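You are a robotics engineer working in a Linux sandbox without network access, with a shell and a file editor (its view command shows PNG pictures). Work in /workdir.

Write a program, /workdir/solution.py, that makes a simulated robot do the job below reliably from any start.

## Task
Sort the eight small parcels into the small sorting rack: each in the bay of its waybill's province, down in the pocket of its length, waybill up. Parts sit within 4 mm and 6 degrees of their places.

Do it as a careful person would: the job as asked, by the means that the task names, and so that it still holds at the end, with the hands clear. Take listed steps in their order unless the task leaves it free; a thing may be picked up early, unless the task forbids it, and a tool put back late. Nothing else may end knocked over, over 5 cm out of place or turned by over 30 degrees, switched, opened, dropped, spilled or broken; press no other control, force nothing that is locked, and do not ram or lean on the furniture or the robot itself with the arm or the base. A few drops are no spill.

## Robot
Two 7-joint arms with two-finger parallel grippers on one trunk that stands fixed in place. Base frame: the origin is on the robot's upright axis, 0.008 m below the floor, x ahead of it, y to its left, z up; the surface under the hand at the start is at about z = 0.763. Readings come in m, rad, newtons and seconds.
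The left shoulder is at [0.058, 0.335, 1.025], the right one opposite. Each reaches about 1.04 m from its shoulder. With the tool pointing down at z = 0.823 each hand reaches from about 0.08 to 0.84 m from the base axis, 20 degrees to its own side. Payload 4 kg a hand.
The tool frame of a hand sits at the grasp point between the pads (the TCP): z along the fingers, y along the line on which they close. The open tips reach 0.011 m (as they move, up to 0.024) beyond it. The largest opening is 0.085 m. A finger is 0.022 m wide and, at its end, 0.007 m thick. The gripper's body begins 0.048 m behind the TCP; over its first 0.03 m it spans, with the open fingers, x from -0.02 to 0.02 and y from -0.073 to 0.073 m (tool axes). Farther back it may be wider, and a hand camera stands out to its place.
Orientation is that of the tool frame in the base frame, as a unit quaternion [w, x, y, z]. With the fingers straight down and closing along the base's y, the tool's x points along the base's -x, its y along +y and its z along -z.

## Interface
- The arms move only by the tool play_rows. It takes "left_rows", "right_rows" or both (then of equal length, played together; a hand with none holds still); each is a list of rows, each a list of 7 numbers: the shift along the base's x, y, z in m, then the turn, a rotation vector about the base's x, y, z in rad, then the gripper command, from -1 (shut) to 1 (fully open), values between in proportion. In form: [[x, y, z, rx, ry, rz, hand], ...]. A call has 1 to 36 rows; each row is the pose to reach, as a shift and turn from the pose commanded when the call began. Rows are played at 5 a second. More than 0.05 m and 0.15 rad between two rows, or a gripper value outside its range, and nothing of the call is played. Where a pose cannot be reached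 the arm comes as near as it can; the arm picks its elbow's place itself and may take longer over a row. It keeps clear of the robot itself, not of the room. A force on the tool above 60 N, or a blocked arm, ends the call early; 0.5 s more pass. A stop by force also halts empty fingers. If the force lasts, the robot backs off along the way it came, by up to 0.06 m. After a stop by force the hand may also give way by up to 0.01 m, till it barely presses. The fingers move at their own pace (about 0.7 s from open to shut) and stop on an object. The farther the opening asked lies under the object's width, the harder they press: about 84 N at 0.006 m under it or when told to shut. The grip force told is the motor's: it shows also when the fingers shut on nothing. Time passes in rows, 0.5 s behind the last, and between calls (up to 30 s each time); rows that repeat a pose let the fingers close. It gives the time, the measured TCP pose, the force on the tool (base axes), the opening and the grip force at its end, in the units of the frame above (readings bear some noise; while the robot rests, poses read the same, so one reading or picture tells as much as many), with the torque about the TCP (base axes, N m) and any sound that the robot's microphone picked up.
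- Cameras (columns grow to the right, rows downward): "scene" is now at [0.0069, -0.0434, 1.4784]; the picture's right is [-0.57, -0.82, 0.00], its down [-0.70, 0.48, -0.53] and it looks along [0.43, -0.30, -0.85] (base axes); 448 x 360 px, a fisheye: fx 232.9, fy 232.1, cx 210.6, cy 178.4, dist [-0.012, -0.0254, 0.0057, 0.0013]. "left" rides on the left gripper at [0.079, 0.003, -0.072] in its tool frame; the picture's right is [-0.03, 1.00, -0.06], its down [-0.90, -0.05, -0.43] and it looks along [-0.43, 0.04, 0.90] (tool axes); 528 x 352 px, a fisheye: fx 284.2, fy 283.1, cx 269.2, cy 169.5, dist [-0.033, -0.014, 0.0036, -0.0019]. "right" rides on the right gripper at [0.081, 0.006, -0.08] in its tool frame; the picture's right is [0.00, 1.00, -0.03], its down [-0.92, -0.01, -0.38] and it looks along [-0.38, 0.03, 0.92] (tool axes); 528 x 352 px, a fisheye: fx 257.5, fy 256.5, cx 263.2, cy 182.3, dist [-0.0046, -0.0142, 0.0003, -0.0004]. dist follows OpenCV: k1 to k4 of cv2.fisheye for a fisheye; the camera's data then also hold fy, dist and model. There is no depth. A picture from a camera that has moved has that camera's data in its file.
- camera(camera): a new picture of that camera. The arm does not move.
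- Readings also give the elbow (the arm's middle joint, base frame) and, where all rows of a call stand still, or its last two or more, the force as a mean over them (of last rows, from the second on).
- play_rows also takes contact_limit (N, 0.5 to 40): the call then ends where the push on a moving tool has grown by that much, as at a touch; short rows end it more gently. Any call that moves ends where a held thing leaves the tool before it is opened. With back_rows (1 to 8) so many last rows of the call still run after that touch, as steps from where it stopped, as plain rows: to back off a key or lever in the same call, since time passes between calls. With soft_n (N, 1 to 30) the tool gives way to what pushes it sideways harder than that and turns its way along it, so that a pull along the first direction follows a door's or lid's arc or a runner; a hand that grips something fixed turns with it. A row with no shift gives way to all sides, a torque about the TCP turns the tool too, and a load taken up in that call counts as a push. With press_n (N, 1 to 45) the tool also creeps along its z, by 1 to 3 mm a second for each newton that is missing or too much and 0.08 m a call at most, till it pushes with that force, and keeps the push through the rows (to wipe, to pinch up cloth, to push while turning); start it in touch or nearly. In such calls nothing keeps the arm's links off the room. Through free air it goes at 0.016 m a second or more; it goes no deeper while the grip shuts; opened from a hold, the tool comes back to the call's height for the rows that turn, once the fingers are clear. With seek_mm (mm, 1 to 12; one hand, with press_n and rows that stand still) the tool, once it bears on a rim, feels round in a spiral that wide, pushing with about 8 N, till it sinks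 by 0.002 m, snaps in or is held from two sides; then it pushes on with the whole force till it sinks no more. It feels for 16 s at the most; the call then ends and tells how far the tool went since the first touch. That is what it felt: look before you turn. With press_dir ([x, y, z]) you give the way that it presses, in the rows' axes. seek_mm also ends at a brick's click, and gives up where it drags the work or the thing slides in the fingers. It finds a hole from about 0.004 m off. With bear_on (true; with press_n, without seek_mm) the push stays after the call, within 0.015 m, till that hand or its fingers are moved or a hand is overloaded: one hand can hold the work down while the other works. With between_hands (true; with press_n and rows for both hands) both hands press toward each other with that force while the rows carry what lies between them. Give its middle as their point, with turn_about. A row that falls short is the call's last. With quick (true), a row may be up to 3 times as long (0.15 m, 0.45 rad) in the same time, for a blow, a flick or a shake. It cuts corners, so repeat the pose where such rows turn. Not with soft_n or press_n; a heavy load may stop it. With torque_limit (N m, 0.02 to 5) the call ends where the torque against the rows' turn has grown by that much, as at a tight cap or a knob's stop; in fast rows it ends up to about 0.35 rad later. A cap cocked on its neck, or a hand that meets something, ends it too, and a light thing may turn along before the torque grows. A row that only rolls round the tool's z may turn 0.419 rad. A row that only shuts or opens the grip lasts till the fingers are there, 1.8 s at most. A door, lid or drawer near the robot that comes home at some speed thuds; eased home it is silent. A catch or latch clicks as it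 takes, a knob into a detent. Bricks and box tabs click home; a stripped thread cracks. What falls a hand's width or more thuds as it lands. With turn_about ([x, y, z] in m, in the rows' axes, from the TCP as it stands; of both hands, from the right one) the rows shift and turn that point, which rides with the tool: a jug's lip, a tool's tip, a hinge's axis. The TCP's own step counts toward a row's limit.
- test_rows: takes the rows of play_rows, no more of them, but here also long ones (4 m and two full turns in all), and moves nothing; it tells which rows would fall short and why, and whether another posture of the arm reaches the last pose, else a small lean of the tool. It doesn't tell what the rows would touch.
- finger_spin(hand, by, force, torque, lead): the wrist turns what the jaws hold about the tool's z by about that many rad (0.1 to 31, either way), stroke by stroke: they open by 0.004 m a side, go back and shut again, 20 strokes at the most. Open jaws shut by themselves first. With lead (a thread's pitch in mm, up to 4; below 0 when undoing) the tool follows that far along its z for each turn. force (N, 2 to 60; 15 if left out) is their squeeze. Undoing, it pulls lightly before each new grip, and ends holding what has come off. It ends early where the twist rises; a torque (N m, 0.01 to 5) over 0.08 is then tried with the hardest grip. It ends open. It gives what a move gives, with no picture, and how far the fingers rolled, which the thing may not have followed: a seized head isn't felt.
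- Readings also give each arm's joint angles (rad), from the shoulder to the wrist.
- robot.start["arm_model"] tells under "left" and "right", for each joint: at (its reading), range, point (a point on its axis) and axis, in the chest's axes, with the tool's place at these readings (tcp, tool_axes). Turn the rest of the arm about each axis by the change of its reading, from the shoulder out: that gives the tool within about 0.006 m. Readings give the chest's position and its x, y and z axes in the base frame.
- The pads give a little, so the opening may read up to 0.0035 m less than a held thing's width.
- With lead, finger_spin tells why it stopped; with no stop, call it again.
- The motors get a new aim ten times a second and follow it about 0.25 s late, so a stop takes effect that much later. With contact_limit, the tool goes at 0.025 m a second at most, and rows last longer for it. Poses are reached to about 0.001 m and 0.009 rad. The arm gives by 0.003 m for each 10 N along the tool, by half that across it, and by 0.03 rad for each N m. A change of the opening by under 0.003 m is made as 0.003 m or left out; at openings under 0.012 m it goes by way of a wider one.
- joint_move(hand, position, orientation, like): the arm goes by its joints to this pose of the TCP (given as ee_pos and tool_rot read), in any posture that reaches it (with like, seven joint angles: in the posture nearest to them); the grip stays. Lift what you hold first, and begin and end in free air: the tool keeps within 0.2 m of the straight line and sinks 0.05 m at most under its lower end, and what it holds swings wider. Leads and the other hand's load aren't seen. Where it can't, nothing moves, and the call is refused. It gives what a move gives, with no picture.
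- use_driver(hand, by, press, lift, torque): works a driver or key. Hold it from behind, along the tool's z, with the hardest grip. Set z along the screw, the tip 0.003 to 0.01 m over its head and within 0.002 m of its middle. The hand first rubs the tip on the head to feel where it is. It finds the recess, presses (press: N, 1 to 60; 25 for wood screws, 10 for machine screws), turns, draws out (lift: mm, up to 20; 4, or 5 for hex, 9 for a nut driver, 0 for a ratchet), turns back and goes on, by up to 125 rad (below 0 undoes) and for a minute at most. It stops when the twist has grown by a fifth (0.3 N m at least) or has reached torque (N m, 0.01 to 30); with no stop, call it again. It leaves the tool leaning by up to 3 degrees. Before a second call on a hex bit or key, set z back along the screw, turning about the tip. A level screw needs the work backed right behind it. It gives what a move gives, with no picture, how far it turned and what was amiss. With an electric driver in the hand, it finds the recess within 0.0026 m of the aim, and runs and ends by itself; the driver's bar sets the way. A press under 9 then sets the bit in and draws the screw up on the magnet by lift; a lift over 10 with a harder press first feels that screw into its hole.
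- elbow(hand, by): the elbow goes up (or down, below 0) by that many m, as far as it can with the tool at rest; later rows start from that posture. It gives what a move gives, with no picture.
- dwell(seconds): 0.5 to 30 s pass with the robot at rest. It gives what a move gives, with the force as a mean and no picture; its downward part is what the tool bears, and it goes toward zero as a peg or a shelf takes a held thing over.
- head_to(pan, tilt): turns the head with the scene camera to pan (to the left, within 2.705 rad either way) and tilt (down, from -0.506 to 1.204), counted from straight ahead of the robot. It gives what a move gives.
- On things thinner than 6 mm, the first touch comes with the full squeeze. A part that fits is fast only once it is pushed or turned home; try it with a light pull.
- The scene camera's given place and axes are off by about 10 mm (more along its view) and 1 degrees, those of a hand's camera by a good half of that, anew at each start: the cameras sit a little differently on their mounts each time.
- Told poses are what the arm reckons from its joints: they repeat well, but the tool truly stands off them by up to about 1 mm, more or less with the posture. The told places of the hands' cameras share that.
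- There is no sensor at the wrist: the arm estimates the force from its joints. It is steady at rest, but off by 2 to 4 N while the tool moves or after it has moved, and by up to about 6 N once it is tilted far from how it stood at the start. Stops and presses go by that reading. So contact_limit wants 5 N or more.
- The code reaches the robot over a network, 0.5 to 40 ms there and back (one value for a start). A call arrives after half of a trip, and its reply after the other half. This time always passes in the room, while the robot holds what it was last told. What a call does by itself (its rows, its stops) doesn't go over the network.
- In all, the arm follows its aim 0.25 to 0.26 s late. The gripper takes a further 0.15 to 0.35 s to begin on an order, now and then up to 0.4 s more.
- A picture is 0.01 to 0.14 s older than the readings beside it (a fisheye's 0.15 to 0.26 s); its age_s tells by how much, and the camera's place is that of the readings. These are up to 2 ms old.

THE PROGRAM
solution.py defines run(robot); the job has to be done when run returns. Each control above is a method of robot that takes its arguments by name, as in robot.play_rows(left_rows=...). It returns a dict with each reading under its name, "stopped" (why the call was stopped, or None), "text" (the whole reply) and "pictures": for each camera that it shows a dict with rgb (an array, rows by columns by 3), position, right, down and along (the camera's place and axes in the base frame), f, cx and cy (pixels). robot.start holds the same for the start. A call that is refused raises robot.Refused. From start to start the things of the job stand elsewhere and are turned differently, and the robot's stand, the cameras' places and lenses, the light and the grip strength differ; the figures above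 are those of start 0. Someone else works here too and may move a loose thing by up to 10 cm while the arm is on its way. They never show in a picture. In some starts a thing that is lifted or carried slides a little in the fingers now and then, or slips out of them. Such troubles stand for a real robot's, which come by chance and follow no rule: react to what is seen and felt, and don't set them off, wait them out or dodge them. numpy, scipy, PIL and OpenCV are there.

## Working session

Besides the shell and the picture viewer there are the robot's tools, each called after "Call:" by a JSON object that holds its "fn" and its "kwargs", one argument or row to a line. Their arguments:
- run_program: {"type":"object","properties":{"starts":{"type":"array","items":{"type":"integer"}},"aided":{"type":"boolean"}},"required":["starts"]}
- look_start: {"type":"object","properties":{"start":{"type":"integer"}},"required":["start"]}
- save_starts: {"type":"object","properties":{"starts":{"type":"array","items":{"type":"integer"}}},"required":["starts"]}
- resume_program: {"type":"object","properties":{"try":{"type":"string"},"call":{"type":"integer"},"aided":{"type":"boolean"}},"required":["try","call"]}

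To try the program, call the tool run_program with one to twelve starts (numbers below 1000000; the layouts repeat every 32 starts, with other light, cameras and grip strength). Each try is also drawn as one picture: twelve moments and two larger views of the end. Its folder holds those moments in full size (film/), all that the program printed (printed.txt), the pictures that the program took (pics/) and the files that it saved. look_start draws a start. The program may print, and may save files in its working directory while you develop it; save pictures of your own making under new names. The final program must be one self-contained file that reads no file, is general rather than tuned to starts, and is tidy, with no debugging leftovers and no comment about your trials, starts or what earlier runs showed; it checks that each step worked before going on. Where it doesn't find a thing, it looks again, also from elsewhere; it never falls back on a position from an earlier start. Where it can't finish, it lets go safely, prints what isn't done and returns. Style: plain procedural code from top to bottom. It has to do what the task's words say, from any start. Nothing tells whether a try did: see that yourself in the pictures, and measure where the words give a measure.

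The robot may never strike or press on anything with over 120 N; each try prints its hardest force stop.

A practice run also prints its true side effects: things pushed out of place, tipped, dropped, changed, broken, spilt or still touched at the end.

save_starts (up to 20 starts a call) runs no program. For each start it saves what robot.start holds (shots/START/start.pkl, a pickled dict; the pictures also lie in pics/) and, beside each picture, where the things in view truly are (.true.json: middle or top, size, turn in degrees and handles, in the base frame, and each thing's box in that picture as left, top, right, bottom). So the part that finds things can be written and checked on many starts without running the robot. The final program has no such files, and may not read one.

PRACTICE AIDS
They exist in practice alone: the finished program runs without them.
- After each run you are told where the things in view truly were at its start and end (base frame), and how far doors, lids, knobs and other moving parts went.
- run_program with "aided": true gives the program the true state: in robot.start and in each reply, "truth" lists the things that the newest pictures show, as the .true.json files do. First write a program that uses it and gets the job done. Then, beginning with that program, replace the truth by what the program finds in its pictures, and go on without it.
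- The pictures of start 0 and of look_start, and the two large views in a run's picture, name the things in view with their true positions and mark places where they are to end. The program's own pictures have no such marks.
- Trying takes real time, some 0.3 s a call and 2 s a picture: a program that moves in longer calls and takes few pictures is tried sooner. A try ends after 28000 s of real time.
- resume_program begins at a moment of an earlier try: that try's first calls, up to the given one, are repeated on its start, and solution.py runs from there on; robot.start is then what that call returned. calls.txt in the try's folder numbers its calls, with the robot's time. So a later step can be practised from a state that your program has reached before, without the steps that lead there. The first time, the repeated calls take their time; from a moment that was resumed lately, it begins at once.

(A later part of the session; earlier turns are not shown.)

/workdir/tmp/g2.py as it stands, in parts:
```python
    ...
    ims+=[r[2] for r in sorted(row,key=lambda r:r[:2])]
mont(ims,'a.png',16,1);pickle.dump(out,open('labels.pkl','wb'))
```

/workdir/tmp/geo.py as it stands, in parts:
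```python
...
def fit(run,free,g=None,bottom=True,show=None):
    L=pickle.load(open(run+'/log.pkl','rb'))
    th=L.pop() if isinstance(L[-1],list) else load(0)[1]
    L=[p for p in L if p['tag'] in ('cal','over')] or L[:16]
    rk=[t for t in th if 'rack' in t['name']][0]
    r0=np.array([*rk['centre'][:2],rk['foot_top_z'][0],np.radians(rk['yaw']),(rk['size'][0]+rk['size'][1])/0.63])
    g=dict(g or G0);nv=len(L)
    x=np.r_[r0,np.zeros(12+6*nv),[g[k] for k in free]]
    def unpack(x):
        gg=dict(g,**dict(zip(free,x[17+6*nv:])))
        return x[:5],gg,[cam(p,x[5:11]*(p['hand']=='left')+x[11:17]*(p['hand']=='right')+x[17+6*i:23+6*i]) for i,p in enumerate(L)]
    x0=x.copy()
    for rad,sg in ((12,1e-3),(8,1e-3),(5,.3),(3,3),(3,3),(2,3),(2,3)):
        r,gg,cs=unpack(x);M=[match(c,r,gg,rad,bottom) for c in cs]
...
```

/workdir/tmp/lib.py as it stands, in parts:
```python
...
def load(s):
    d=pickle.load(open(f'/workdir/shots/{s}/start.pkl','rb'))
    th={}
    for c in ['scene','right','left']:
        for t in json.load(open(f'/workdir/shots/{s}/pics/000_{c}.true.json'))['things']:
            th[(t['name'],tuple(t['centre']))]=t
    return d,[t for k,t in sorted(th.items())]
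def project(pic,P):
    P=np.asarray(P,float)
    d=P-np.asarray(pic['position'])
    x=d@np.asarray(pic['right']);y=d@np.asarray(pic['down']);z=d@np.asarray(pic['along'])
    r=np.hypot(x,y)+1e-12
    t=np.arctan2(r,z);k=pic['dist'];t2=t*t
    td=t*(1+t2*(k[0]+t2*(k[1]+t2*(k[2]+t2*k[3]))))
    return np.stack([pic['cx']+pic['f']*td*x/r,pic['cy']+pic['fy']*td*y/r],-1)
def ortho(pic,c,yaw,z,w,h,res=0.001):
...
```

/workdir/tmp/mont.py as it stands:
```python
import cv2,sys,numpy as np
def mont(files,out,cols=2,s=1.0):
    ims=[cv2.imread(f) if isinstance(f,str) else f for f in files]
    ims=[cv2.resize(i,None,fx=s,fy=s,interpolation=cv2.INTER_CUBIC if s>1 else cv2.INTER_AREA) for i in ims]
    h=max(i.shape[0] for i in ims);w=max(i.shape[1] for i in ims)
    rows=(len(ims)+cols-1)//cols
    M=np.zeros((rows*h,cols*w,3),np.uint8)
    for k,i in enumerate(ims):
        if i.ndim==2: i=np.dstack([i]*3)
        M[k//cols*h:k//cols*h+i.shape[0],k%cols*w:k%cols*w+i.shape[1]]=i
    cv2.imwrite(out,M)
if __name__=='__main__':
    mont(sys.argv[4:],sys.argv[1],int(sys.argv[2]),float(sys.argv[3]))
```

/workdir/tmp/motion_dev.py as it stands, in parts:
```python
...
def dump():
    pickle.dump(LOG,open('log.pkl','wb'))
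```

View /workdir/tmp/a.png

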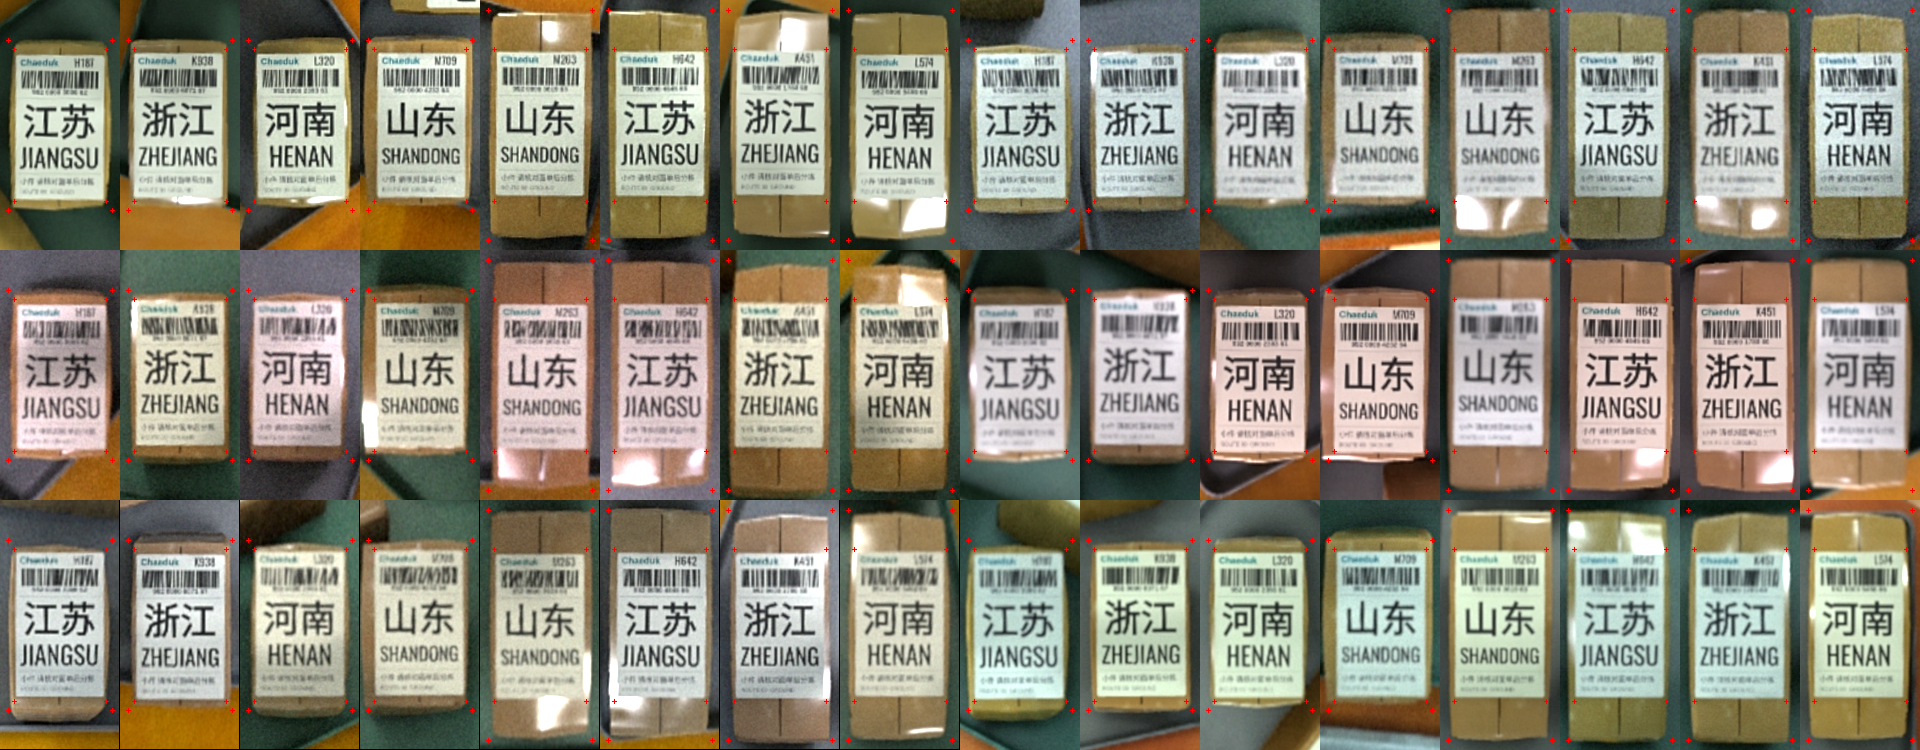

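```bash
cd /workdir/tmp; cat > tpl.py <<'E'
from geo import *
D=pickle.load(open('labels.pkl','rb'))
ID={('short',42):'JIANGSU',('short',44):'ZHEJIANG',('short',46):'HENAN',('short',48):'SHANDONG',('long',36):'SHANDONG',('long',38):'JIANGSU',('long',40):'ZHEJIANG',('long',42):'HENAN'}
def warp(c,k,q,w=52,h=80,res=0.25):
    return ortho(dict(c,rgb=c['rgb'].astype(np.float32)),q[:2],q[3],q[2],w*k/1000+1e-9,h*k/1000+1e-9,res*k/1000)
def bp(a):
    a=a.mean(2)[22:-22,22:-22];a=cv2.GaussianBlur(a,(0,0),2.5)/cv2.GaussianBlur(a,(0,0),16);a-=a.mean();return (a/a.std())[::2,::2].ravel()
items=[]
for s,c,k,t in D:
    key=(t['name'].split()[0],int(round(t['size'][2]/k*500))*2)
    q=np.array([*t['centre'][:2],t['foot_top_z'][1],np.radians(t['yaw']+90)])
    items.append(dict(s=s,c=c,k=k,key=key,prov=ID[key],q=q.copy(),q0=q))
T={}
for prov in set(ID.values()):
    its=[i for i in items if i['prov']==prov]
    for rnd in range(4):
        W=[warp(i['c'],i['k'],i['q']) for i in its];W=[w/np.percentile(w[30:-30,30:-30],70,axis=(0,1)) for w in W]
        ref=bp(np.mean(W,0).astype(np.float32))
        for i in its:
            for n in range(3):
                e=bp(warp(i['c'],i['k'],i['q']));st=np.diag([1e-4,1e-4,5e-4,3e-3])
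                J=np.stack([bp(warp(i['c'],i['k'],i['q']+d))-e for d in st],1)
                i['q']=i['q']+st@np.linalg.lstsq(J,ref-e,rcond=None)[0]
    W=[warp(i['c'],i['k'],i['q']) for i in its];W=[w/np.percentile(w[30:-30,30:-30],70,axis=(0,1)) for w in W]
    M=np.median(W,0);T[prov]=(M,np.mean(W,0));b=M[...,2]
    def edge(p,sg):
        g=np.maximum(sg*np.diff(p),0)**3;return (g*(np.arange(len(g))+1)).sum()/g.sum()/4
    l=edge(b[40:280,4:26].mean(0),1)+1-26;r=edge(b[40:280,182:204].mean(0),-1)+182/4-26;t=edge(b[4:26,30:180].mean(1),1)+1-40;bo=edge(b[294:316,30:180].mean(1),-1)+294/4-40
    sk=(edge(b[200:290,4:26].mean(0),1)+edge(b[200:290,182:204].mean(0),-1)-edge(b[30:120,4:26].mean(0),1)-edge(b[30:120,182:204].mean(0),-1))/2/42.5
    print(prov,np.round([l,r,t,bo,np.degrees(sk)],2));T[prov]+=(((l+r)/2,(t+bo)/2,sk),)
    for key in set(i['key'] for i in its):
        d=[]
        for i in its:
            if i['key']==key:
                e=i['q']-i['q0'];a=i['q0'][3];d.append([1e3*(e[0]*np.sin(a)-e[1]*np.cos(a))+(l+r)/2,1e3*(e[0]*np.cos(a)+e[1]*np.sin(a))-(t+bo)/2,1e3*e[2],np.degrees(e[3]+sk)])
        print('   ',key,'label centre right,up,z,yaw',np.round(np.mean(d,0),2),np.round(np.std(d,0),2))
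pickle.dump(T,open('tpl.pkl','wb'))
ims=[np.clip(T[p][1][...,::-1]*230,0,255).astype(np.uint8) for p in T]
for n in (4,28):
    s,c,k,t=D[n];p,R=c['tool'];Y,Z=np.meshgrid(np.arange(30,82,.25),np.arange(20,-60,-.25))
    m=project(c,p+np.dstack([Y*0+11,Y,Z])/1000@R.T).astype(np.float32);im=cv2.remap(c['rgb'],m[...,0],m[...,1],1)[...,::-1]
    im=(255*(im/255)**.5).astype(np.uint8);im[::40,:]=(0,0,255);im[:,::40]=(0,0,255);ims.append(im)
mont(ims,'a.png',6,1.2)
for s in range(32):
    d,th=load(s);r=[t for t in th if 'rack' in t['name']][0];k=r['size'][0]/.32;Rz=Rot.from_euler('z',r['yaw'],degrees=True).as_matrix();o=''
    for sh in ([.058,.335,1.025],[.058,-.335,1.025]):
        for dv,z in ((-155,16),(0,60)):
            for u,v in ((-119,90),(-41,75),(41,90),(119,75)):
                P=np.r_[r['centre'][:2],r['foot_top_z'][0]]+Rz@[u,v,z+42]*k/1000
                ok=[a for a in range(15,46,5) if np.linalg.norm(P+.31*(Rz@[0,-np.sin(np.radians(a)),np.cos(np.radians(a))])-sh)<.725]
                o+=' %2s'%(ok[0] if ok else '--')
            o+=' /'
        o+='/ '
    if '--' in o: print('%2d'%s,o)
E
python3 tpl.py
```

```text
SHANDONG [-21.84  21.95 -35.82  35.59  -0.28]
    ('long', 36) label centre right,up,z,yaw [ 0.16 -0.1   1.99 -0.19] [0.46 0.38 0.68 0.34]
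    ('short', 48) label centre right,up,z,yaw [ 0.05  0.42  1.82 -0.01] [0.63 0.77 1.   0.27]
JIANGSU [-21.86  22.29 -35.67  36.41  -0.34]
    ('long', 38) label centre right,up,z,yaw [ 0.4  -0.02  0.83 -0.33] [0.62 0.35 0.94 0.15]
    ('short', 42) label centre right,up,z,yaw [-0.01 -0.71  0.88  0.05] [0.48 0.39 0.52 0.28]
ZHEJIANG [-21.88  21.92 -35.86  35.81  -0.21]
    ('long', 40) label centre right,up,z,yaw [ 0.12 -0.48  2.07 -0.25] [0.44 0.75 0.9  0.3 ]
    ('short', 44) label centre right,up,z,yaw [-0.06  0.15  1.8   0.1 ] [0.46 0.3  0.81 0.27]
HENAN [-22.05  21.83 -35.65  35.9   -0.28]
    ('short', 46) label centre right,up,z,yaw [-0.11  0.07  1.81 -0.27] [0.62 0.46 0.75 0.33]
    ('long', 42) label centre right,up,z,yaw [-0.22 -0.31  1.84 -0.03] [0.2  0.53 0.49 0.24]
 0  20 25 45 -- / 20 25 45 -- //  15 15 15 15 / 15 15 15 15 // 
```

View /workdir/tmp/a.png

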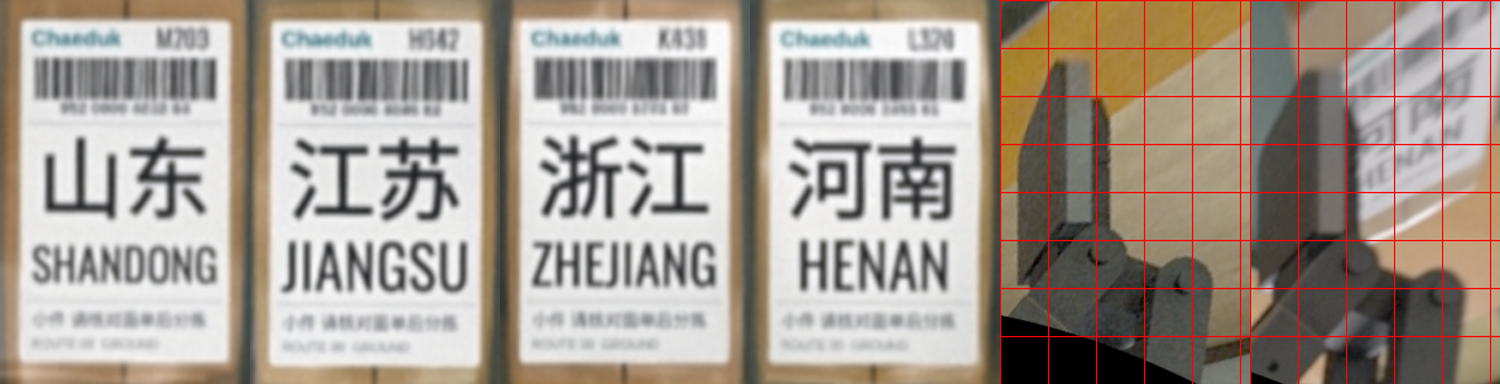

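```bash
cd /workdir/tmp; sed -n 1,4p ../runs/005_start7/calls.txt | cut -c1-250; python3 - <<'E'
from lib import *
for h in('left','right'):
    Q=np.array([load(s)[0][h+'_joint angles'] for s in range(32)]);print(h,Q.min(0),Q.max(0))
    print([ (s,Q[s].round(1).tolist()) for s in range(32) if Q[s,6]<1.5 or abs(Q[s,4])>1.5 or Q[s,1]<0])
    print(np.abs(np.array([load(s)[0][h+'_tool_rot'] for s in range(32)])).max(0))
    P=[load(s)[0] for s in range(32)]
    A=np.array([[*(d['pictures'][h]['position']-d[h+'_ee_pos']),*d['pictures'][h]['along'],d['pictures'][h]['f'],d['pictures'][h]['cx'],d['pictures'][h]['cy'],*d['pictures'][h]['rgb'].shape[:2]] for d in P]);print(A.min(0).round(3).tolist(),A.max(0).round(3).tolist())
print(set(d['pictures'][h].get('model') for d in P for h in('left','right','scene')))
for s in (7,11):
    L=pickle.load(open(f'../runs/005_start{s}/log.pkl','rb'));th=L.pop();c0=[t['centre'] for t in th]
    for i,p in enumerate(L):
        m=[t['centre'] for t in p['truth'] if 'small parcel' in t['name'] and t['centre'] not in c0]
        if m: print(s,i,p['tag'],p['tool'][0],m,'prev',L[i-1]['tool'][0]);break
E
```

```text
1 3.6 s play_rows
2 7.1 s play_rows
3 10.6 s play_rows
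4 14.2 s play_rows
left [-0.621  0.222 -1.543  0.695 -0.412  1.318 -2.779] [0.759 0.744 1.351 1.585 0.738 1.703 2.908]
[(1, [0.8, 0.4, 1.1, 1.5, -0.3, 1.5, -2.8]), (8, [0.5, 0.4, 1.1, 1.6, -0.4, 1.4, -2.6]), (14, [0.0, 0.2, 0.6, 1.4, -0.1, 1.6, -2.6]), (22, [0.3, 0.2, 0.7, 1.4, -0.1, 1.5, -2.7]), (31, [0.6, 0.4, 1.4, 1.5, -0.4, 1.5, -2.4])]
[0.002 0.002 1.    0.001]
[-0.086, -0.006, 0.07, 0.352, -0.065, -0.934, 260.2, 253.5, 165.4, 352.0, 528.0] [-0.075, 0.006, 0.08, 0.501, 0.062, -0.866, 293.6, 278.1, 186.6, 352.0, 528.0]
right [-0.798  0.241 -1.567  1.246 -0.489  1.34  -2.728] [0.782 0.627 1.354 1.599 0.609 1.705 2.62 ]
[(10, [-0.1, 0.5, 0.7, 1.2, -0.3, 1.5, -2.4]), (18, [0.6, 0.5, 1.1, 1.5, -0.5, 1.5, -2.6]), (19, [0.7, 0.4, 1.4, 1.6, -0.4, 1.5, -2.5]), (24, [0.5, 0.3, 1.1, 1.5, -0.2, 1.6, -2.5]), (25, [0.1, 0.6, 0.9, 1.2, -0.5, 1.5, -2.4]), (30, [0.7, 0.3, 1.1, 1.4, -0.3, 1.6, -2.7])]
[0.001 0.002 1.    0.002]
[-0.086, -0.007, 0.073, 0.357, -0.066, -0.934, 248.5, 248.2, 165.4, 352.0, 528.0] [-0.078, 0.006, 0.08, 0.503, 0.067, -0.862, 295.8, 275.9, 186.6, 352.0, 528.0]
{'fisheye'}
7 7 parcel [0.7363 0.2739 0.8659] [[0.71, 0.278, 0.787]] prev [0.5864 0.2338 1.0283]
11 20 parcel [ 0.6788 -0.2682  0.8587] [[0.577, -0.243, 0.784]] prev [ 0.5892 -0.2221  0.8629]
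```

```bash
cd /workdir; mkdir -p src; cd tmp; cat > mktpl.py <<'E'
import pickle,numpy as np,cv2,zlib,base64,textwrap
from scipy.optimize import least_squares
T=pickle.load(open('tpl.pkl','rb'));out=[]
for prov in ('JIANGSU','ZHEJIANG','HENAN','SHANDONG'):
    med,mean,_=T[prov];b=cv2.GaussianBlur(med[...,2],(0,0),1)
    def edge(p,sg):
        g=np.maximum(sg*np.diff(p),0)**4;return (g*(np.arange(len(g))+1)).sum()/g.sum()/4
    P=[]
    for y in range(30,290,6):
        P+=[(edge(b[y,4:26],1)+1-26,(y+.5)/4-40,0,-22),(edge(b[y,182:204],-1)+182/4-26,(y+.5)/4-40,0,22)]
    for x in range(30,180,6):
        P+=[((x+.5)/4-26,edge(b[4:26,x],1)+1-40,1,-36),((x+.5)/4-26,edge(b[294:316,x],-1)+294/4-40,1,36)]
    P=np.array(P);ax=P[:,2].astype(int)
    def R(a): return np.array([[np.cos(a),-np.sin(a)],[np.sin(a),np.cos(a)]])
    q=least_squares(lambda q:((P[:,:2]-q[:2])@R(q[2])/q[3])[np.arange(len(P)),ax]-P[:,3],[0,0,0,1]).x;print(prov,q)
    U,V=np.meshgrid(np.arange(42)-20.5,np.arange(70)-34.5)
    m=((np.dstack([U,V])*q[3]@R(q[2]).T+q[:2]+[26,40])*4-.5).astype(np.float32)
    g=cv2.remap(cv2.GaussianBlur(mean.mean(2).astype(np.float32),(0,0),1.2),m[...,0],m[...,1],cv2.INTER_CUBIC)
    ink=np.clip((0.955-g)/0.8,0,1);ink[0]=ink[-1]=0;ink[:,0]=ink[:,-1]=0
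    out.append(ink)
out=np.array(out);out[:,:22]=out[:,:22].mean(0);out[:,58:]=out[:,58:].mean(0)
out[:,7:16,4:38]=out[:,7:16,4:38].mean(2,keepdims=True)
a=np.round(out*7).astype(np.uint8);z=base64.b64encode(zlib.compress(a.tobytes(),9)).decode();print(len(z))
open('../src/tpl.txt','w').write('\n'.join(textwrap.wrap(z,110)))
cv2.imwrite('a.png',cv2.resize(255-np.hstack(a)*36,None,fx=4,fy=4,interpolation=0))
E
python3 mktpl.py
cat > ../src/a_base.py <<'E'
"""Sort eight small parcels into the sorting rack by province and length.

The hand cameras find the rack and are calibrated on it. Each waybill is then read and located by matching its
print, and each parcel is gripped across its width, measured again in the fingers and lowered into its pocket.

Poses are 4 x 4 matrices in the base frame. The rack's frame lies on the table under its middle, with x toward its
back. A parcel's frame lies in the middle of its waybill, with x along its length and z out of the waybill. Sizes
of rack and parcels are design sizes, to be multiplied by the scale that is measured on the rack.
"""
import base64
import itertools
import zlib

import cv2
import numpy as np
from scipy.optimize import linear_sum_assignment
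from scipy.spatial.transform import Rotation

PARCEL_WIDTH = 0.052
PARCEL_LENGTH = {"long": 0.115, "short": 0.085}
PARCEL_HEIGHTS = {"long": (0.036, 0.042), "short": (0.042, 0.048)}
TRAY_FLOOR = 0.004

RACK_HALF_WIDTH = 0.160
ROW_DEPTH = 0.155
ROWS = ((-ROW_DEPTH, 0.016), (0.0, 0.060))  # front edge and floor height of each step
BAYS = [(front, middle, floor) for front, floor in ROWS for middle in (0.0802, -0.0802)]
POCKET_SIDE = {"long": 0.039, "short": -0.039}
POCKET_FRONT = 0.0306
POCKET_PLAY = 0.0023
WALL = 0.0023
RIM = 0.0137
PLATE_SPAN = (0.001, 0.0272)
PLATE_HALF_WIDTH = 0.0773
PLATE_TOP = 0.0132
TABLE, BODY, BLUE, PLATE, OTHER = range(5)

HANDS = {"left": 1, "right": -1}
FULL_OPENING = 0.085
UP = np.array([0.0, 0.0, 1.0])

# The waybills' print: one 70 x 42 picture for each province, 1 mm a pixel, ink from 0 to 7.
PROVINCES = ("JIANGSU", "ZHEJIANG", "HENAN", "SHANDONG")
WAYBILL_PRINT = """
@@TPL@@
"""
INK = np.frombuffer(zlib.decompress(base64.b64decode(WAYBILL_PRINT)), np.uint8).reshape(4, 70, 42)
WAYBILLS = dict(zip(PROVINCES, 1 - INK.astype(np.float32) * 0.12))
KINDS = list(itertools.product(PROVINCES, PARCEL_LENGTH))


# ---------------------------------------------------------------- geometry

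def frame(position=(0, 0, 0), turn=(0, 0, 0)):
    pose = np.eye(4)
    pose[:3, :3] = Rotation.from_rotvec(turn).as_matrix()
    pose[:3, 3] = position
    return pose


def apply(pose, points):
    return np.asarray(points) @ pose[:3, :3].T + pose[:3, 3]


def local(pose, points):
    return (np.asarray(points) - pose[:3, 3]) @ pose[:3, :3]


def moved(pose, shift=(0, 0, 0), turn=(0, 0, 0)):
    """The pose shifted and turned about its own origin, both in base axes."""
    result = frame(pose[:3, 3] + shift, turn)
    result[:3, :3] = result[:3, :3] @ pose[:3, :3]
    return result


def at_height(pose, height):
    return moved(pose, UP * (height - pose[2, 3]))


def offset(start, end):
    """The shift and the turn that lead from one pose to another, in base axes."""
    return end[:3, 3] - start[:3, 3], Rotation.from_matrix(end[:3, :3] @ start[:3, :3].T).as_rotvec()


def norm(vector):
    return np.linalg.norm(vector, axis=-1)


def unit(vector):
    return vector / np.maximum(norm(vector), 1e-12)[..., None]


def heading(pose):
    return np.arctan2(-pose[0, 1], pose[1, 1])


def grid(rows, columns, pitch):
    """Points in a frame's xy plane, laid out like a picture that has x upward and y to the left."""
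    x, y = np.mgrid[:rows, :columns]
    return np.dstack([(rows - 1) / 2 - x, (columns - 1) / 2 - y, 0 * x]) * pitch


def box_points(low, high, counts=(2, 2, 2)):
    return np.array(list(itertools.product(*map(np.linspace, low, high, counts))))


def box_distance(box, points):
    """How far points lie outside a box (pose, low corner, high corner); below zero inside it."""
    pose, low, high = box
    excess = abs(local(pose, points) - (low + high) / 2) - (high - low) / 2
    return norm(np.maximum(excess, 0)) + np.minimum(excess.max(-1), 0)


def pocket_middle(bay, length):
    front, middle, floor = BAYS[bay]
    return np.array([front + POCKET_FRONT + POCKET_PLAY + PARCEL_LENGTH[length] / 2,
                     middle + POCKET_SIDE[length], floor])


def rack_parts():
    """The rack as boxes: low corners, high corners and materials."""
    parts = [(front, -RACK_HALF_WIDTH, 0, front + ROW_DEPTH, RACK_HALF_WIDTH, floor, BODY) for front, floor in ROWS]
    for bay, (front, middle, floor) in enumerate(BAYS):
        parts.append((front + PLATE_SPAN[0], middle - PLATE_HALF_WIDTH, floor,
                      front + PLATE_SPAN[1], middle + PLATE_HALF_WIDTH, floor + PLATE_TOP, PLATE))
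        for length, size in PARCEL_LENGTH.items():
            x, y, _ = pocket_middle(bay, length)
            a, b, top = size / 2 + POCKET_PLAY, PARCEL_WIDTH / 2 + POCKET_PLAY, floor + RIM
            parts += [(x - a - WALL, y - b - WALL, floor, x + a + WALL, y - b, top, BLUE),
                      (x - a - WALL, y + b, floor, x + a + WALL, y + b + WALL, top, BLUE),
                      (x - a - WALL, y - b, floor, x - a, y + b, top, BLUE),
                      (x + a, y - b, floor, x + a + WALL, y + b, top, BLUE)]
    parts = np.array(parts)
    return parts[:, :3], parts[:, 3:6], parts[:, 6].astype(int)


def rack_edge_points(lows, highs):
    """Points along the level edges of the rack's boxes, and the edges' directions."""
    points, directions = [], []
    for low, high in zip(lows, highs):
        for axis in np.eye(3)[:2]:
            count = int((high - low) @ axis / 0.007)
            if count > 1:
                edge = box_points(low + 0.005 * axis, high - 0.005 * axis, np.where(axis, count, 2))
                points.append(edge)
                directions.append(np.tile(axis, (len(edge), 1)))
    return np.vstack(points), np.vstack(directions)


RACK_LOWS, RACK_HIGHS, RACK_MATERIALS = rack_parts()
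EDGE_POINTS, EDGE_DIRECTIONS = rack_edge_points(RACK_LOWS[2:], RACK_HIGHS[2:])


def parcel_size(job, kind):
    height = job["heights"].get(kind, np.mean(PARCEL_HEIGHTS[kind[1]]))
    return job["scale"] * np.array([PARCEL_LENGTH[kind[1]], PARCEL_WIDTH, height])


def parcel_box(job, kind, pose):
    size = parcel_size(job, kind)
    return pose, size * [-0.5, -0.5, -1], size * [0.5, 0.5, 0]


def parcel_points(job, kind, pose, counts=(2, 2, 2)):
    _, low, high = parcel_box(job, kind, pose)
    return apply(pose, box_points(low, high, counts))


def pocket_pose(job, pocket):
    """The middle of the floor of the pocket that is meant for this kind of parcel."""
    return job["rack"] @ frame(job["scale"] * pocket_middle(job["bays"][pocket[0]], pocket[1]))


def tip_reach(opening):
    """How far the fingertips reach beyond the TCP; they swing on links as they open."""
    return np.sqrt(0.057 ** 2 - (opening / 2 - 0.0063) ** 2) - 0.033


def hand_parts(opening):
    """The hand as boxes in the tool frame: pads, their backs, knuckles and links, then the palm."""
    y, tip = opening / 2, tip_reach(opening)
    parts = []
    for side in (1, -1):
        parts += [((-0.011, side * y, tip - 0.038), (0.011, side * (y + 0.0075), tip)),
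                  ((-0.008, side * y, tip - 0.038), (0.008, side * (y + 0.012), tip - 0.011)),
                  ((-0.019, side * y, tip - 0.060), (0.019, side * (y + 0.014), tip - 0.039)),
                  ((-0.014, side * y, -0.080), (0.014, side * (y + 0.031), tip - 0.045))]
    return parts + [((-0.02, -0.045, -0.08), (0.02, 0.045, -0.048))]


E
cat > ../src/b_see.py <<'E'
# ---------------------------------------------------------------- pictures

def blur(image, sigma):
    return cv2.GaussianBlur(image, (0, 0), sigma)


def sample(image, pixels):
    pixels = pixels.astype(np.float32)
    return cv2.remap(image, pixels[..., 0], pixels[..., 1], cv2.INTER_LINEAR)


def told_camera(picture):
    axes = np.column_stack([picture["right"], picture["down"], picture["along"]])
    return frame(picture["position"], Rotation.from_matrix(axes).as_rotvec())


def camera_pose(job, view):
    error = job["mount_error"][view["hand"]]
    return view["told"] @ frame(error[:3], error[3:])


def to_pixels(view, points):
    """The fisheye's picture of points that are given in the camera's own frame."""
    lens = view["lens"]
    radius = np.maximum(norm(points[..., :2]), 1e-9)
    angle = np.minimum(np.arctan2(radius, points[..., 2]), 1.3)
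    bent = angle * np.polyval([*lens["dist"][::-1], 1], angle ** 2)
    return points[..., :2] * (bent / radius)[..., None] * [lens["f"], lens["fy"]] + [lens["cx"], lens["cy"]]


def project(job, view, points):
    return to_pixels(view, local(camera_pose(job, view), points))


def masked(job, view, mask, bodies, margin):
    """The mask without what the given bodies (sets of points) cover in the picture."""
    mask = mask.copy()
    for points in bodies:
        outline = cv2.convexHull(project(job, view, points).astype(np.int32))
        cv2.fillConvexPoly(mask, outline, 0)
        cv2.polylines(mask, [outline], True, 0, 2 * margin)
    return mask


def make_view(job, hand, picture, tool, opening):
    """Prepare a picture. The ratio of blue to red (tint) tells the materials apart in light and in shade."""
    rgb = np.asarray(picture["rgb"], np.float32)
    smooth = blur(rgb, 0.6)
    view = {"hand": hand, "lens": picture, "told": told_camera(picture), "tool": tool, "rgb": smooth,
            "grey": rgb.mean(2), "tint": np.log((smooth[..., 2] + 4) / (smooth[..., 0] + 4))}
    lit = np.zeros(rgb.shape[:2], np.float32)
    bright = cv2.findNonZero((blur(view["grey"], 1) > 12).astype(np.uint8))
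    if bright is not None:
        cv2.fillConvexPoly(lit, cv2.convexHull(bright), 1)
    fingers = [apply(tool, box_points(low, high, (3, 2, 3))) for low, high in hand_parts(opening)]
    view["clear"] = masked(job, view, cv2.erode(lit, np.ones((9, 9))), fingers, 3)
    return view


# ---------------------------------------------------------------- the rack

def first_hits(origin, rays):
    """The distance and the material of what each ray meets first on the rack."""
    inverse = 1 / np.where(abs(rays) < 1e-9, 1e-9, rays)[:, None]
    a, b = (RACK_LOWS - origin) * inverse, (RACK_HIGHS - origin) * inverse
    enter, leave = np.minimum(a, b).max(2), np.maximum(a, b).min(2)
    enter[(enter >= leave) | (enter <= 0)] = 9.0
    part, distance = enter.argmin(1), enter.min(1)
    material = np.where(distance < 9.0, RACK_MATERIALS[part], TABLE)
    flank = origin[2] + distance * rays[:, 2] < RACK_HIGHS[part, 2] - 1e-5
    return distance, np.where((material == PLATE) & flank, OTHER, material)


def visible_edges(job, view):
    """The edge points of walls and name plates that should show, with normals toward the wall or the plate."""
    origin = local(job["rack"], camera_pose(job, view)[:3, 3]) / job["scale"]
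    rays = unit(EDGE_POINTS - origin)
    across = unit(np.cross(rays, EDGE_DIRECTIONS))
    (near_a, a), (near_b, b), (_, wide_a), (_, wide_b) = [
        first_hits(origin, rays + angle * across) for angle in (2e-4, -2e-4, 0.008, -0.008)]
    wall = (np.maximum(a, b) == BLUE) & (np.minimum(a, b) == BODY)
    keep = (wall | (np.maximum(a, b) == PLATE)) & (a != b) & (a == wide_a) & (b == wide_b)
    keep &= abs(np.minimum(near_a, near_b) - norm(EDGE_POINTS - origin)) < 0.002
    pixels, ahead, inside = [project(job, view, apply(job["rack"], job["scale"] * (EDGE_POINTS + 1e-4 * step)))
                             for step in (0, EDGE_DIRECTIONS, across * np.sign(a - b)[:, None])]
    normals = unit(ahead - pixels)[:, ::-1] * [1, -1]
    normals *= np.sign(((inside - pixels) * normals).sum(1))[:, None]
    parcels = [parcel_points(job, kind, pose, (5, 3, 2)) for kind, pose in job["parcels"].items()]
    keep &= sample(masked(job, view, view["clear"], parcels, 3), pixels[None])[0] > 0.99
    return EDGE_POINTS[keep], pixels[keep], normals[keep], wall[keep]


def edge_strength(view, pixels, normals, wall):
    """The step across each edge at the given pixels (edges x places x 2); about 1 for a clear edge."""
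    across, along = normals[:, None], normals[:, None, ::-1] * [1.5, -1.5]
    steps = [sum(sample(image, pixels + slide * along + 0.6 * across)
                 - sample(image, pixels + slide * along - 0.6 * across) for slide in (-1, 0, 1))
             for image in (view["tint"], view["grey"])]
    return np.where(wall[:, None], steps[0] / 0.3, steps[1] / 30)


def match_edges(job, view, radius, slide=0):
    """Find the rack's edges within radius pixels, after sliding them as a whole by up to slide pixels."""
    points, pixels, normals, wall = visible_edges(job, view)
    if len(points) < 10:
        return {"view": view, "points": points[:0], "pixels": pixels[:0], "normals": normals[:0], "expected": 0}
    if slide:
        shifts = grid(slide + 1, slide + 1, 2)[..., :2].reshape(-1, 2)
        strength = edge_strength(view, pixels[::2, None] + shifts, normals[::2], wall[::2])
        pixels = pixels + shifts[np.clip(strength, -1, 1).sum(0).argmax()]
    steps = np.arange(-radius - 0.5, radius + 0.6, 0.5)
    strength = edge_strength(view, pixels[:, None] + steps[:, None] * normals[:, None], normals, wall)
    best = strength[:, 1:-1].argmax(1) + 1
    before, peak, after = [strength[np.arange(len(best)), best + step] for step in (-1, 0, 1)]
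    found = (peak >= before) & (peak >= after) & (peak > 0.45)
    distance = steps[best] + 0.25 * (before - after) / np.minimum(before - 2 * peak + after, -1e-6)
    return {"view": view, "points": points[found], "pixels": (pixels + distance[:, None] * normals)[found],
            "normals": normals[found], "expected": len(points)}


def edge_errors(job, matches):
    return np.concatenate([
        ((project(job, match["view"], apply(job["rack"], job["scale"] * match["points"])) - match["pixels"])
         * match["normals"]).sum(1) for match in matches])


def adjusted(job, change):
    """The job with its rack (x, y, z, heading, scale) and both cameras' mounts (6 numbers each) changed."""
    errors = {hand: job["mount_error"][hand] + part for hand, part in zip(HANDS, change[5:].reshape(2, 6))}
    return dict(job, rack=moved(job["rack"], change[:3], UP * change[3]), scale=job["scale"] + change[4],
                mount_error=errors)


def fit_rack(job, views, rack_doubt, mount_doubt=(0, 0), radii=(5, 3, 2), slide=0):
    """Fit rack and mounts to the views, each as far as it is in doubt; only the last view may need to slide.

    Gives the fitted job, the share of the last view's edges that agree with it, and how many those are.
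    """
    doubt = np.r_[rack_doubt, np.tile(np.repeat(mount_doubt, 3), 2)]
    basis = np.diag(doubt)[doubt > 0]
    state = np.zeros(len(basis))
    for stage, radius in enumerate(radii):
        fitted = adjusted(job, state @ basis)
        matches = [match_edges(fitted, view, min(radius, 3)) for view in views[:-1]]
        matches.append(match_edges(fitted, views[-1], radius, 0 if stage else slide))
        errors = edge_errors(fitted, matches)
        slopes = np.column_stack([(edge_errors(adjusted(job, state @ basis + 1e-3 * row), matches) - errors) / 1e-3
                                  for row in basis])
        step = np.zeros(len(basis))
        for _ in range(8):
            weights = 0.5 / (1 + ((errors + slopes @ step) * 3 / radius) ** 2)
            step = -np.linalg.solve(slopes.T * weights @ slopes + np.eye(len(basis)),
                                    slopes.T @ (weights * errors) + state)
        state += step
    fitted = adjusted(job, state @ basis)
    agreeing = int((abs(edge_errors(fitted, matches[-1:])) < 1.3).sum())
    return fitted, agreeing / max(matches[-1]["expected"], 1), agreeing


def guess_rack(job, view):
    """Search the table for the pattern of the blue pocket walls; gives the likeliest poses with their scales."""
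    pitch, size, patch = 0.003, 300, 125
    walls = np.minimum(cv2.morphologyEx(blur(view["tint"], 0.8), cv2.MORPH_TOPHAT, np.ones((13, 13))), 0.35)
    walls *= view["clear"] * (view["tint"] > -0.3)
    camera, table = camera_pose(job, view), job["rack"][2, 3]
    middle = camera[:3, 3] + camera[:3, 2] * (table - camera[2, 3]) / camera[2, 2]
    guesses = []
    for angle in np.radians(np.arange(-60, 61, 3)):
        plane = apply(frame(middle, UP * angle), grid(size, size, pitch))
        levels = [blur(sample(walls, project(job, view, plane + UP * (floor + RIM / 2))), 1) for _, floor in ROWS]
        for scale in np.arange(0.88, 1.13, 0.03):
            score = 0
            for row, level in enumerate(levels):
                pattern = np.zeros((patch, patch), np.float32)
                for bay, length in itertools.product((2 * row, 2 * row + 1), PARCEL_LENGTH):
                    half = np.array([PARCEL_LENGTH[length], PARCEL_WIDTH]) / 2 + POCKET_PLAY + WALL / 2
                    corners = patch // 2 - (pocket_middle(bay, length)[:2] + [half, -half]) * scale / pitch
                    cv2.rectangle(pattern, *np.rint(corners[:, ::-1]).astype(int).tolist(), 1)
                score = score + cv2.matchTemplate(level, blur(pattern, 1) - blur(pattern, 4), cv2.TM_CCORR)
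            _, peak, _, (column, line) = cv2.minMaxLoc(score)
            guesses.append((peak, frame(plane[line + patch // 2, column + patch // 2], UP * angle), scale))
    return [guess[1:] for guess in sorted(guesses, key=lambda guess: -guess[0])[:4]]


def read_plates(job, views):
    """Read the characters on the name plates; gives each province's bay, or None if they are not clear."""
    scores = np.zeros((len(PROVINCES), len(BAYS)))
    for view, (bay, (front, middle, floor)) in itertools.product(views, enumerate(BAYS)):
        plate = grid(26, 150, 0.001) + [front + np.mean(PLATE_SPAN), middle, floor + PLATE_TOP]
        image = sample(view["grey"], project(job, view, apply(job["rack"], job["scale"] * plate)))
        for index, province in enumerate(PROVINCES):
            match = cv2.matchTemplate(blur(image, 0.6), blur(WAYBILLS[province], 0.6)[23:43], cv2.TM_CCOEFF_NORMED)
            scores[index, bay] = max(scores[index, bay], match.max() * (image.min() > 0))
    provinces, bays = linear_sum_assignment(-scores)
    return dict(zip(PROVINCES, bays)) if scores[provinces, bays].min() > 0.55 else None


# ---------------------------------------------------------------- the waybills

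WAYBILL_GRID = grid(70, 42, 0.001)


def print_contrast(image, seen, sigma):
    """The print without the shading across it, scaled to length one over the pixels that are seen."""
    fine, coarse = [blur(image * seen, s) / (blur(seen, s) + 1e-6) for s in (sigma, 3 + 2 * sigma)]
    contrast = (fine / (coarse + 1e-6))[seen > 0]
    return unit(contrast - contrast.mean())


def align_waybill(job, view, pose, province, doubt, sigmas=(2.0, 1.2, 0.7)):
    """Refine a waybill's pose on its print; doubt is for shifts and turns in its own axes. Gives pose and match."""
    from_base = np.linalg.inv(camera_pose(job, view))
    points = job["scale"] * WAYBILL_GRID
    nudges = np.diag([2e-4, 2e-4, 2e-4, 5e-3, 5e-3, 5e-3])
    stiffness = (0.01 * nudges.diagonal() / doubt) ** 2
    total, match = np.zeros(6), 0.0
    for sigma in sigmas:
        for _ in range(6):
            pixels = [to_pixels(view, apply(from_base @ pose @ frame(nudge[:3], nudge[3:]), points))
                      for nudge in (np.zeros(6), *nudges)]
            seen = np.pad(sample(view["clear"], pixels[0])[1:-1, 1:-1] > 0.99, 1).astype(np.float32)
            if seen[22:58].mean() < 0.4:
                return pose, 0.0
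            wanted = print_contrast(WAYBILLS[province], seen, sigma)
            shown, *nudged = [print_contrast(sample(view["grey"], places), seen, sigma) for places in pixels]
            match, slopes = float(shown @ wanted), np.array(nudged) - shown
            step = np.linalg.solve(slopes @ slopes.T + np.diag(stiffness),
                                   slopes @ (wanted / max(match, 0.5) - shown) - stiffness * total)
            total += step
            pose = pose @ frame(*(step @ nudges).reshape(2, 3))
            if abs(step).max() < 0.4 * sigma:
                break
    return pose, match


def spot_waybills(job, view, height):
    """Rough poses of what looks like a waybill that lies about level at this height."""
    pitch, size = 0.002 * job["scale"], 320
    camera = camera_pose(job, view)
    middle = camera[:3, 3] + camera[:3, 2] * (height - camera[2, 3]) / camera[2, 2]
    plane = grid(size, size, pitch)
    image = blur(sample(np.sqrt(view["rgb"][..., 2]) * view["clear"], project(job, view, middle + plane)), 0.8)
    pattern = np.pad(np.pad(np.mean(list(WAYBILLS.values()), 0), 1, "edge"), 4, constant_values=0.3)
    pattern = blur(cv2.resize(np.sqrt(pattern), None, fx=0.5, fy=0.5, interpolation=cv2.INTER_AREA), 1)
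    peaks = []
    for degrees in range(0, 360, 10):
        turned = cv2.warpAffine(image, cv2.getRotationMatrix2D(((size - 1) / 2,) * 2, -degrees, 1), (size, size))
        score = cv2.matchTemplate(turned, pattern, cv2.TM_CCOEFF_NORMED)
        for line, column in np.argwhere((score > 0.5) & (score == cv2.dilate(score, np.ones((15, 15))))):
            window = np.s_[line:line + len(pattern), column:column + pattern.shape[1]]
            if turned[window].std() > 0.5:
                pose = frame(middle, UP * np.radians(degrees)) @ frame(plane[window].mean((0, 1)))
                peaks.append((score[line, column], pose))
    spots = []
    for _, pose in sorted(peaks, key=lambda peak: -peak[0]):
        if all(norm(pose[:3, 3] - other[:3, 3]) > 0.03 for other in spots):
            spots.append(pose)
    return spots[:14]


def read_waybill(job, view, spot, lean):
    """Try every province both ways round on a spot; gives province and pose, or None if none stands out."""
    doubt = (0.01, 0.01, 0.01, lean, lean, 0.2)
    trials = [(*align_waybill(job, view, spot @ frame(turn=UP * turn), province, doubt, (2.0,)), province)
              for province in PROVINCES for turn in (0, np.pi)]
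    pose, match, _ = max(trials, key=lambda trial: trial[1])
    if match < 0.6:
        return None
    trials = sorted([(*align_waybill(job, view, pose, province, doubt, (1.2, 0.8)), province)
                     for province in PROVINCES], key=lambda trial: -trial[1])
    pose, match, province = trials[0]
    return (province, pose) if match > 0.72 and match - trials[1][1] > 0.06 else None


def length_evidence(job, view, pose):
    """For each end, the share of the top that a long parcel would have there which does show as cardboard."""
    def patch(distance, rows):
        pixels = project(job, view, apply(pose, job["scale"] * (grid(rows, 40, 0.001) + [distance, 0, 0])))
        return np.log(sample(view["rgb"], pixels)[sample(view["clear"], pixels) > 0.99] + 4)

    paper = np.percentile(patch(0, 60), 75, axis=0)
    rims = np.vstack([patch(0.039, 2), patch(-0.039, 2)]) - paper
    if len(rims) < 20:
        return []
    card = np.median(rims[rims.mean(1) <= np.median(rims.mean(1))], axis=0)
    shares = []
    for end in (patch(0.0505, 8) - paper, patch(-0.0505, 8) - paper):
        if len(end) > 100:
            tint, light = end[:, 2] - end[:, 0], end.mean(1)
            brown = (tint < -0.25) & (tint > card[2] - card[0] - 0.4) & (light > min(card.mean(), -0.6) - 0.35)
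            shares.append(np.mean(brown | (light > -0.1) & (tint < 0.04)))
    return shares


E
cat > build.sh <<'E'
#!/bin/bash
# build.sh [dev]: joins src/*.py into solution.py
cd /workdir
python3 - "$@" <<'P'
import glob,sys
s=''.join(open(f).read() for f in sorted(glob.glob('src/[a-y]_*.py'))).replace('@@TPL@@',open('src/tpl.txt').read()).rstrip()+'\n'
open('tmp/sol.py','w').write(s)
if len(sys.argv)>1:
    for a in sys.argv[1:]:
        if a!='clean': s+='\n\n'+open(f'src/z_{a}.py').read()
    open('solution.py','w').write(s)
P
E
chmod +x build.sh; ./build.sh
cat > t1.py <<'E'
import pickle,time,sys
from sol import *
import sol
np.set_printoptions(suppress=True,linewidth=200,precision=2)
for s in (0,4,7,11,20,26):
    L=pickle.load(open(f'../runs/005_start{s}/log.pkl','rb'));th=L.pop()
    rk=[t for t in th if 'rack' in t['name']][0]
    job=dict(rack=frame((0.6,0,0.755)),scale=1,mount_error={h:np.zeros(6) for h in HANDS},parcels={},heights={})
    def err(j): return np.r_[(j['rack'][:3,3]-[*rk['centre'][:2],rk['foot_top_z'][0]])*1e3,np.degrees(heading(j['rack']))-rk['yaw']-90,100*(j['scale']-(rk['size'][0]+rk['size'][1])/.63)]
    mv=lambda p:make_view(job,p['hand'],p,frame(p['tool'][0],Rotation.from_matrix(p['tool'][1]).as_rotvec()),p['grip'])
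    t0=time.time()
    for p in [p for p in L if p['tag']=='over'][::-1]:
        v=mv(p);G=guess_rack(job,v)
        F=[fit_rack(dict(job,rack=r,scale=k),[v],(.02,.02,.01,.1,.05),radii=(5,3,2,2)) for r,k in G]
        print(s,[round(f[1],2) for f in F],err(F[0][0]),round(time.time()-t0,1))
    job=max(F,key=lambda f:f[1])[0];views=[v];sh=[]
    for p in L[1:]:
        if p['tag'] in('cal',):
            views.append(mv(p));job,a,n=fit_rack(job,views,(.01,.01,.01,.03,.03),(.006,.01),slide=30);sh.append(a)
    print('  ',np.array(sh),err(job),round(time.time()-t0,1),read_plates(job,views))
    pickle.dump(job,open(f'job{s}.pkl','wb'))
E
python3 t1.py
```

```text
JIANGSU [0.22282179 0.36988275 0.00559706 1.00178299]
ZHEJIANG [ 0.0271775  -0.02293449  0.00370659  0.99517854]
HENAN [-0.10683641  0.12392306  0.00443779  0.99537709]
SHANDONG [ 0.05548212 -0.10820418  0.00407302  0.99307244]
2176
0 [0.94, 0.94, 0.94, 0.94] [ 4.18 -0.64 -8.39  0.35  0.9 ] 2.0
0 [0.89, 0.89, 0.89, 0.89] [ 3.9   3.37 -8.25  0.59 -2.28] 3.9
   [0.88 0.88 0.87 0.81 0.76 0.93 0.9  0.89 0.81 0.86] [-0.78  0.2  -0.67  0.33 -0.37] 10.5 {'JIANGSU': np.int64(2), 'ZHEJIANG': np.int64(3), 'HENAN': np.int64(0), 'SHANDONG': np.int64(1)}
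4 [0.82, 0.82, 0.82, 0.82] [-12.44   1.     8.99  -0.12  -2.92] 1.8
4 [0.94, 0.94, 0.94, 0.71] [12.69 -0.7   9.28 -0.43  0.32] 3.7
   [0.9  0.92 0.86 0.83 0.92 0.93 0.92 0.89 0.85 0.91] [-0.56 -0.05 -0.28 -0.33 -0.07] 10.3 {'JIANGSU': np.int64(2), 'ZHEJIANG': np.int64(3), 'HENAN': np.int64(0), 'SHANDONG': np.int64(1)}
7 [0.91, 0.91, 0.91, 0.91] [ 8.09 -5.82 -8.62  0.16  3.45] 1.9
7 [0.9, 0.9, 0.9, 0.9] [ 3.25 -4.08 -7.81  0.01  1.44] 3.8
   [0.91 0.9  0.9  0.87 0.93 0.9  0.87 0.77 0.8  0.77] [-0.81 -0.66 -1.51 -0.12  0.34] 10.8 {'JIANGSU': np.int64(2), 'ZHEJIANG': np.int64(3), 'HENAN': np.int64(0), 'SHANDONG': np.int64(1)}
11 [0.83, 0.83, 0.83, 0.83] [ 0.21 -3.04 -2.96 -0.26 -0.49] 1.8
11 [0.89, 0.89, 0.89, 0.89] [ 6.75  1.4  -3.64  0.04  1.66] 3.5
   [0.9  0.9  0.83 0.78 0.9  0.86 0.85 0.81 0.78 0.78] [-1.78 -0.45 -0.12 -0.07  0.19] 10.1 {'JIANGSU': np.int64(2), 'ZHEJIANG': np.int64(3), 'HENAN': np.int64(0), 'SHANDONG': np.int64(1)}
20 [0.9, 0.9, 0.83, 0.9] [-3.21  4.23  3.21  0.25  0.02] 1.8
20 [0.87, 0.87, 0.78, 0.87] [2.71 5.1  3.46 0.26 0.3 ] 3.6
   [0.93 0.94 0.86 0.83 0.9  0.94 0.94 0.9  0.87 0.88] [-0.52  0.01 -0.53  0.39 -0.13] 9.9 {'JIANGSU': np.int64(2), 'ZHEJIANG': np.int64(3), 'HENAN': np.int64(0), 'SHANDONG': np.int64(1)}
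26 [0.97, 0.96, 0.96, 0.96] [-3.71 12.65 -0.18 -0.42  1.37] 1.6
26 [0.95, 0.95, 0.95, 0.95] [ 1.78 -1.09  0.35 -0.85  1.99] 3.3
   [0.94 0.93 0.9  0.84 0.92 0.91 0.91 0.89 0.82 0.8 ] [-0.54  0.15  1.26 -0.18 -0.55] 9.5 {'JIANGSU': np.int64(2), 'ZHEJIANG': np.int64(3), 'HENAN': np.int64(0), 'SHANDONG': np.int64(1)}
```

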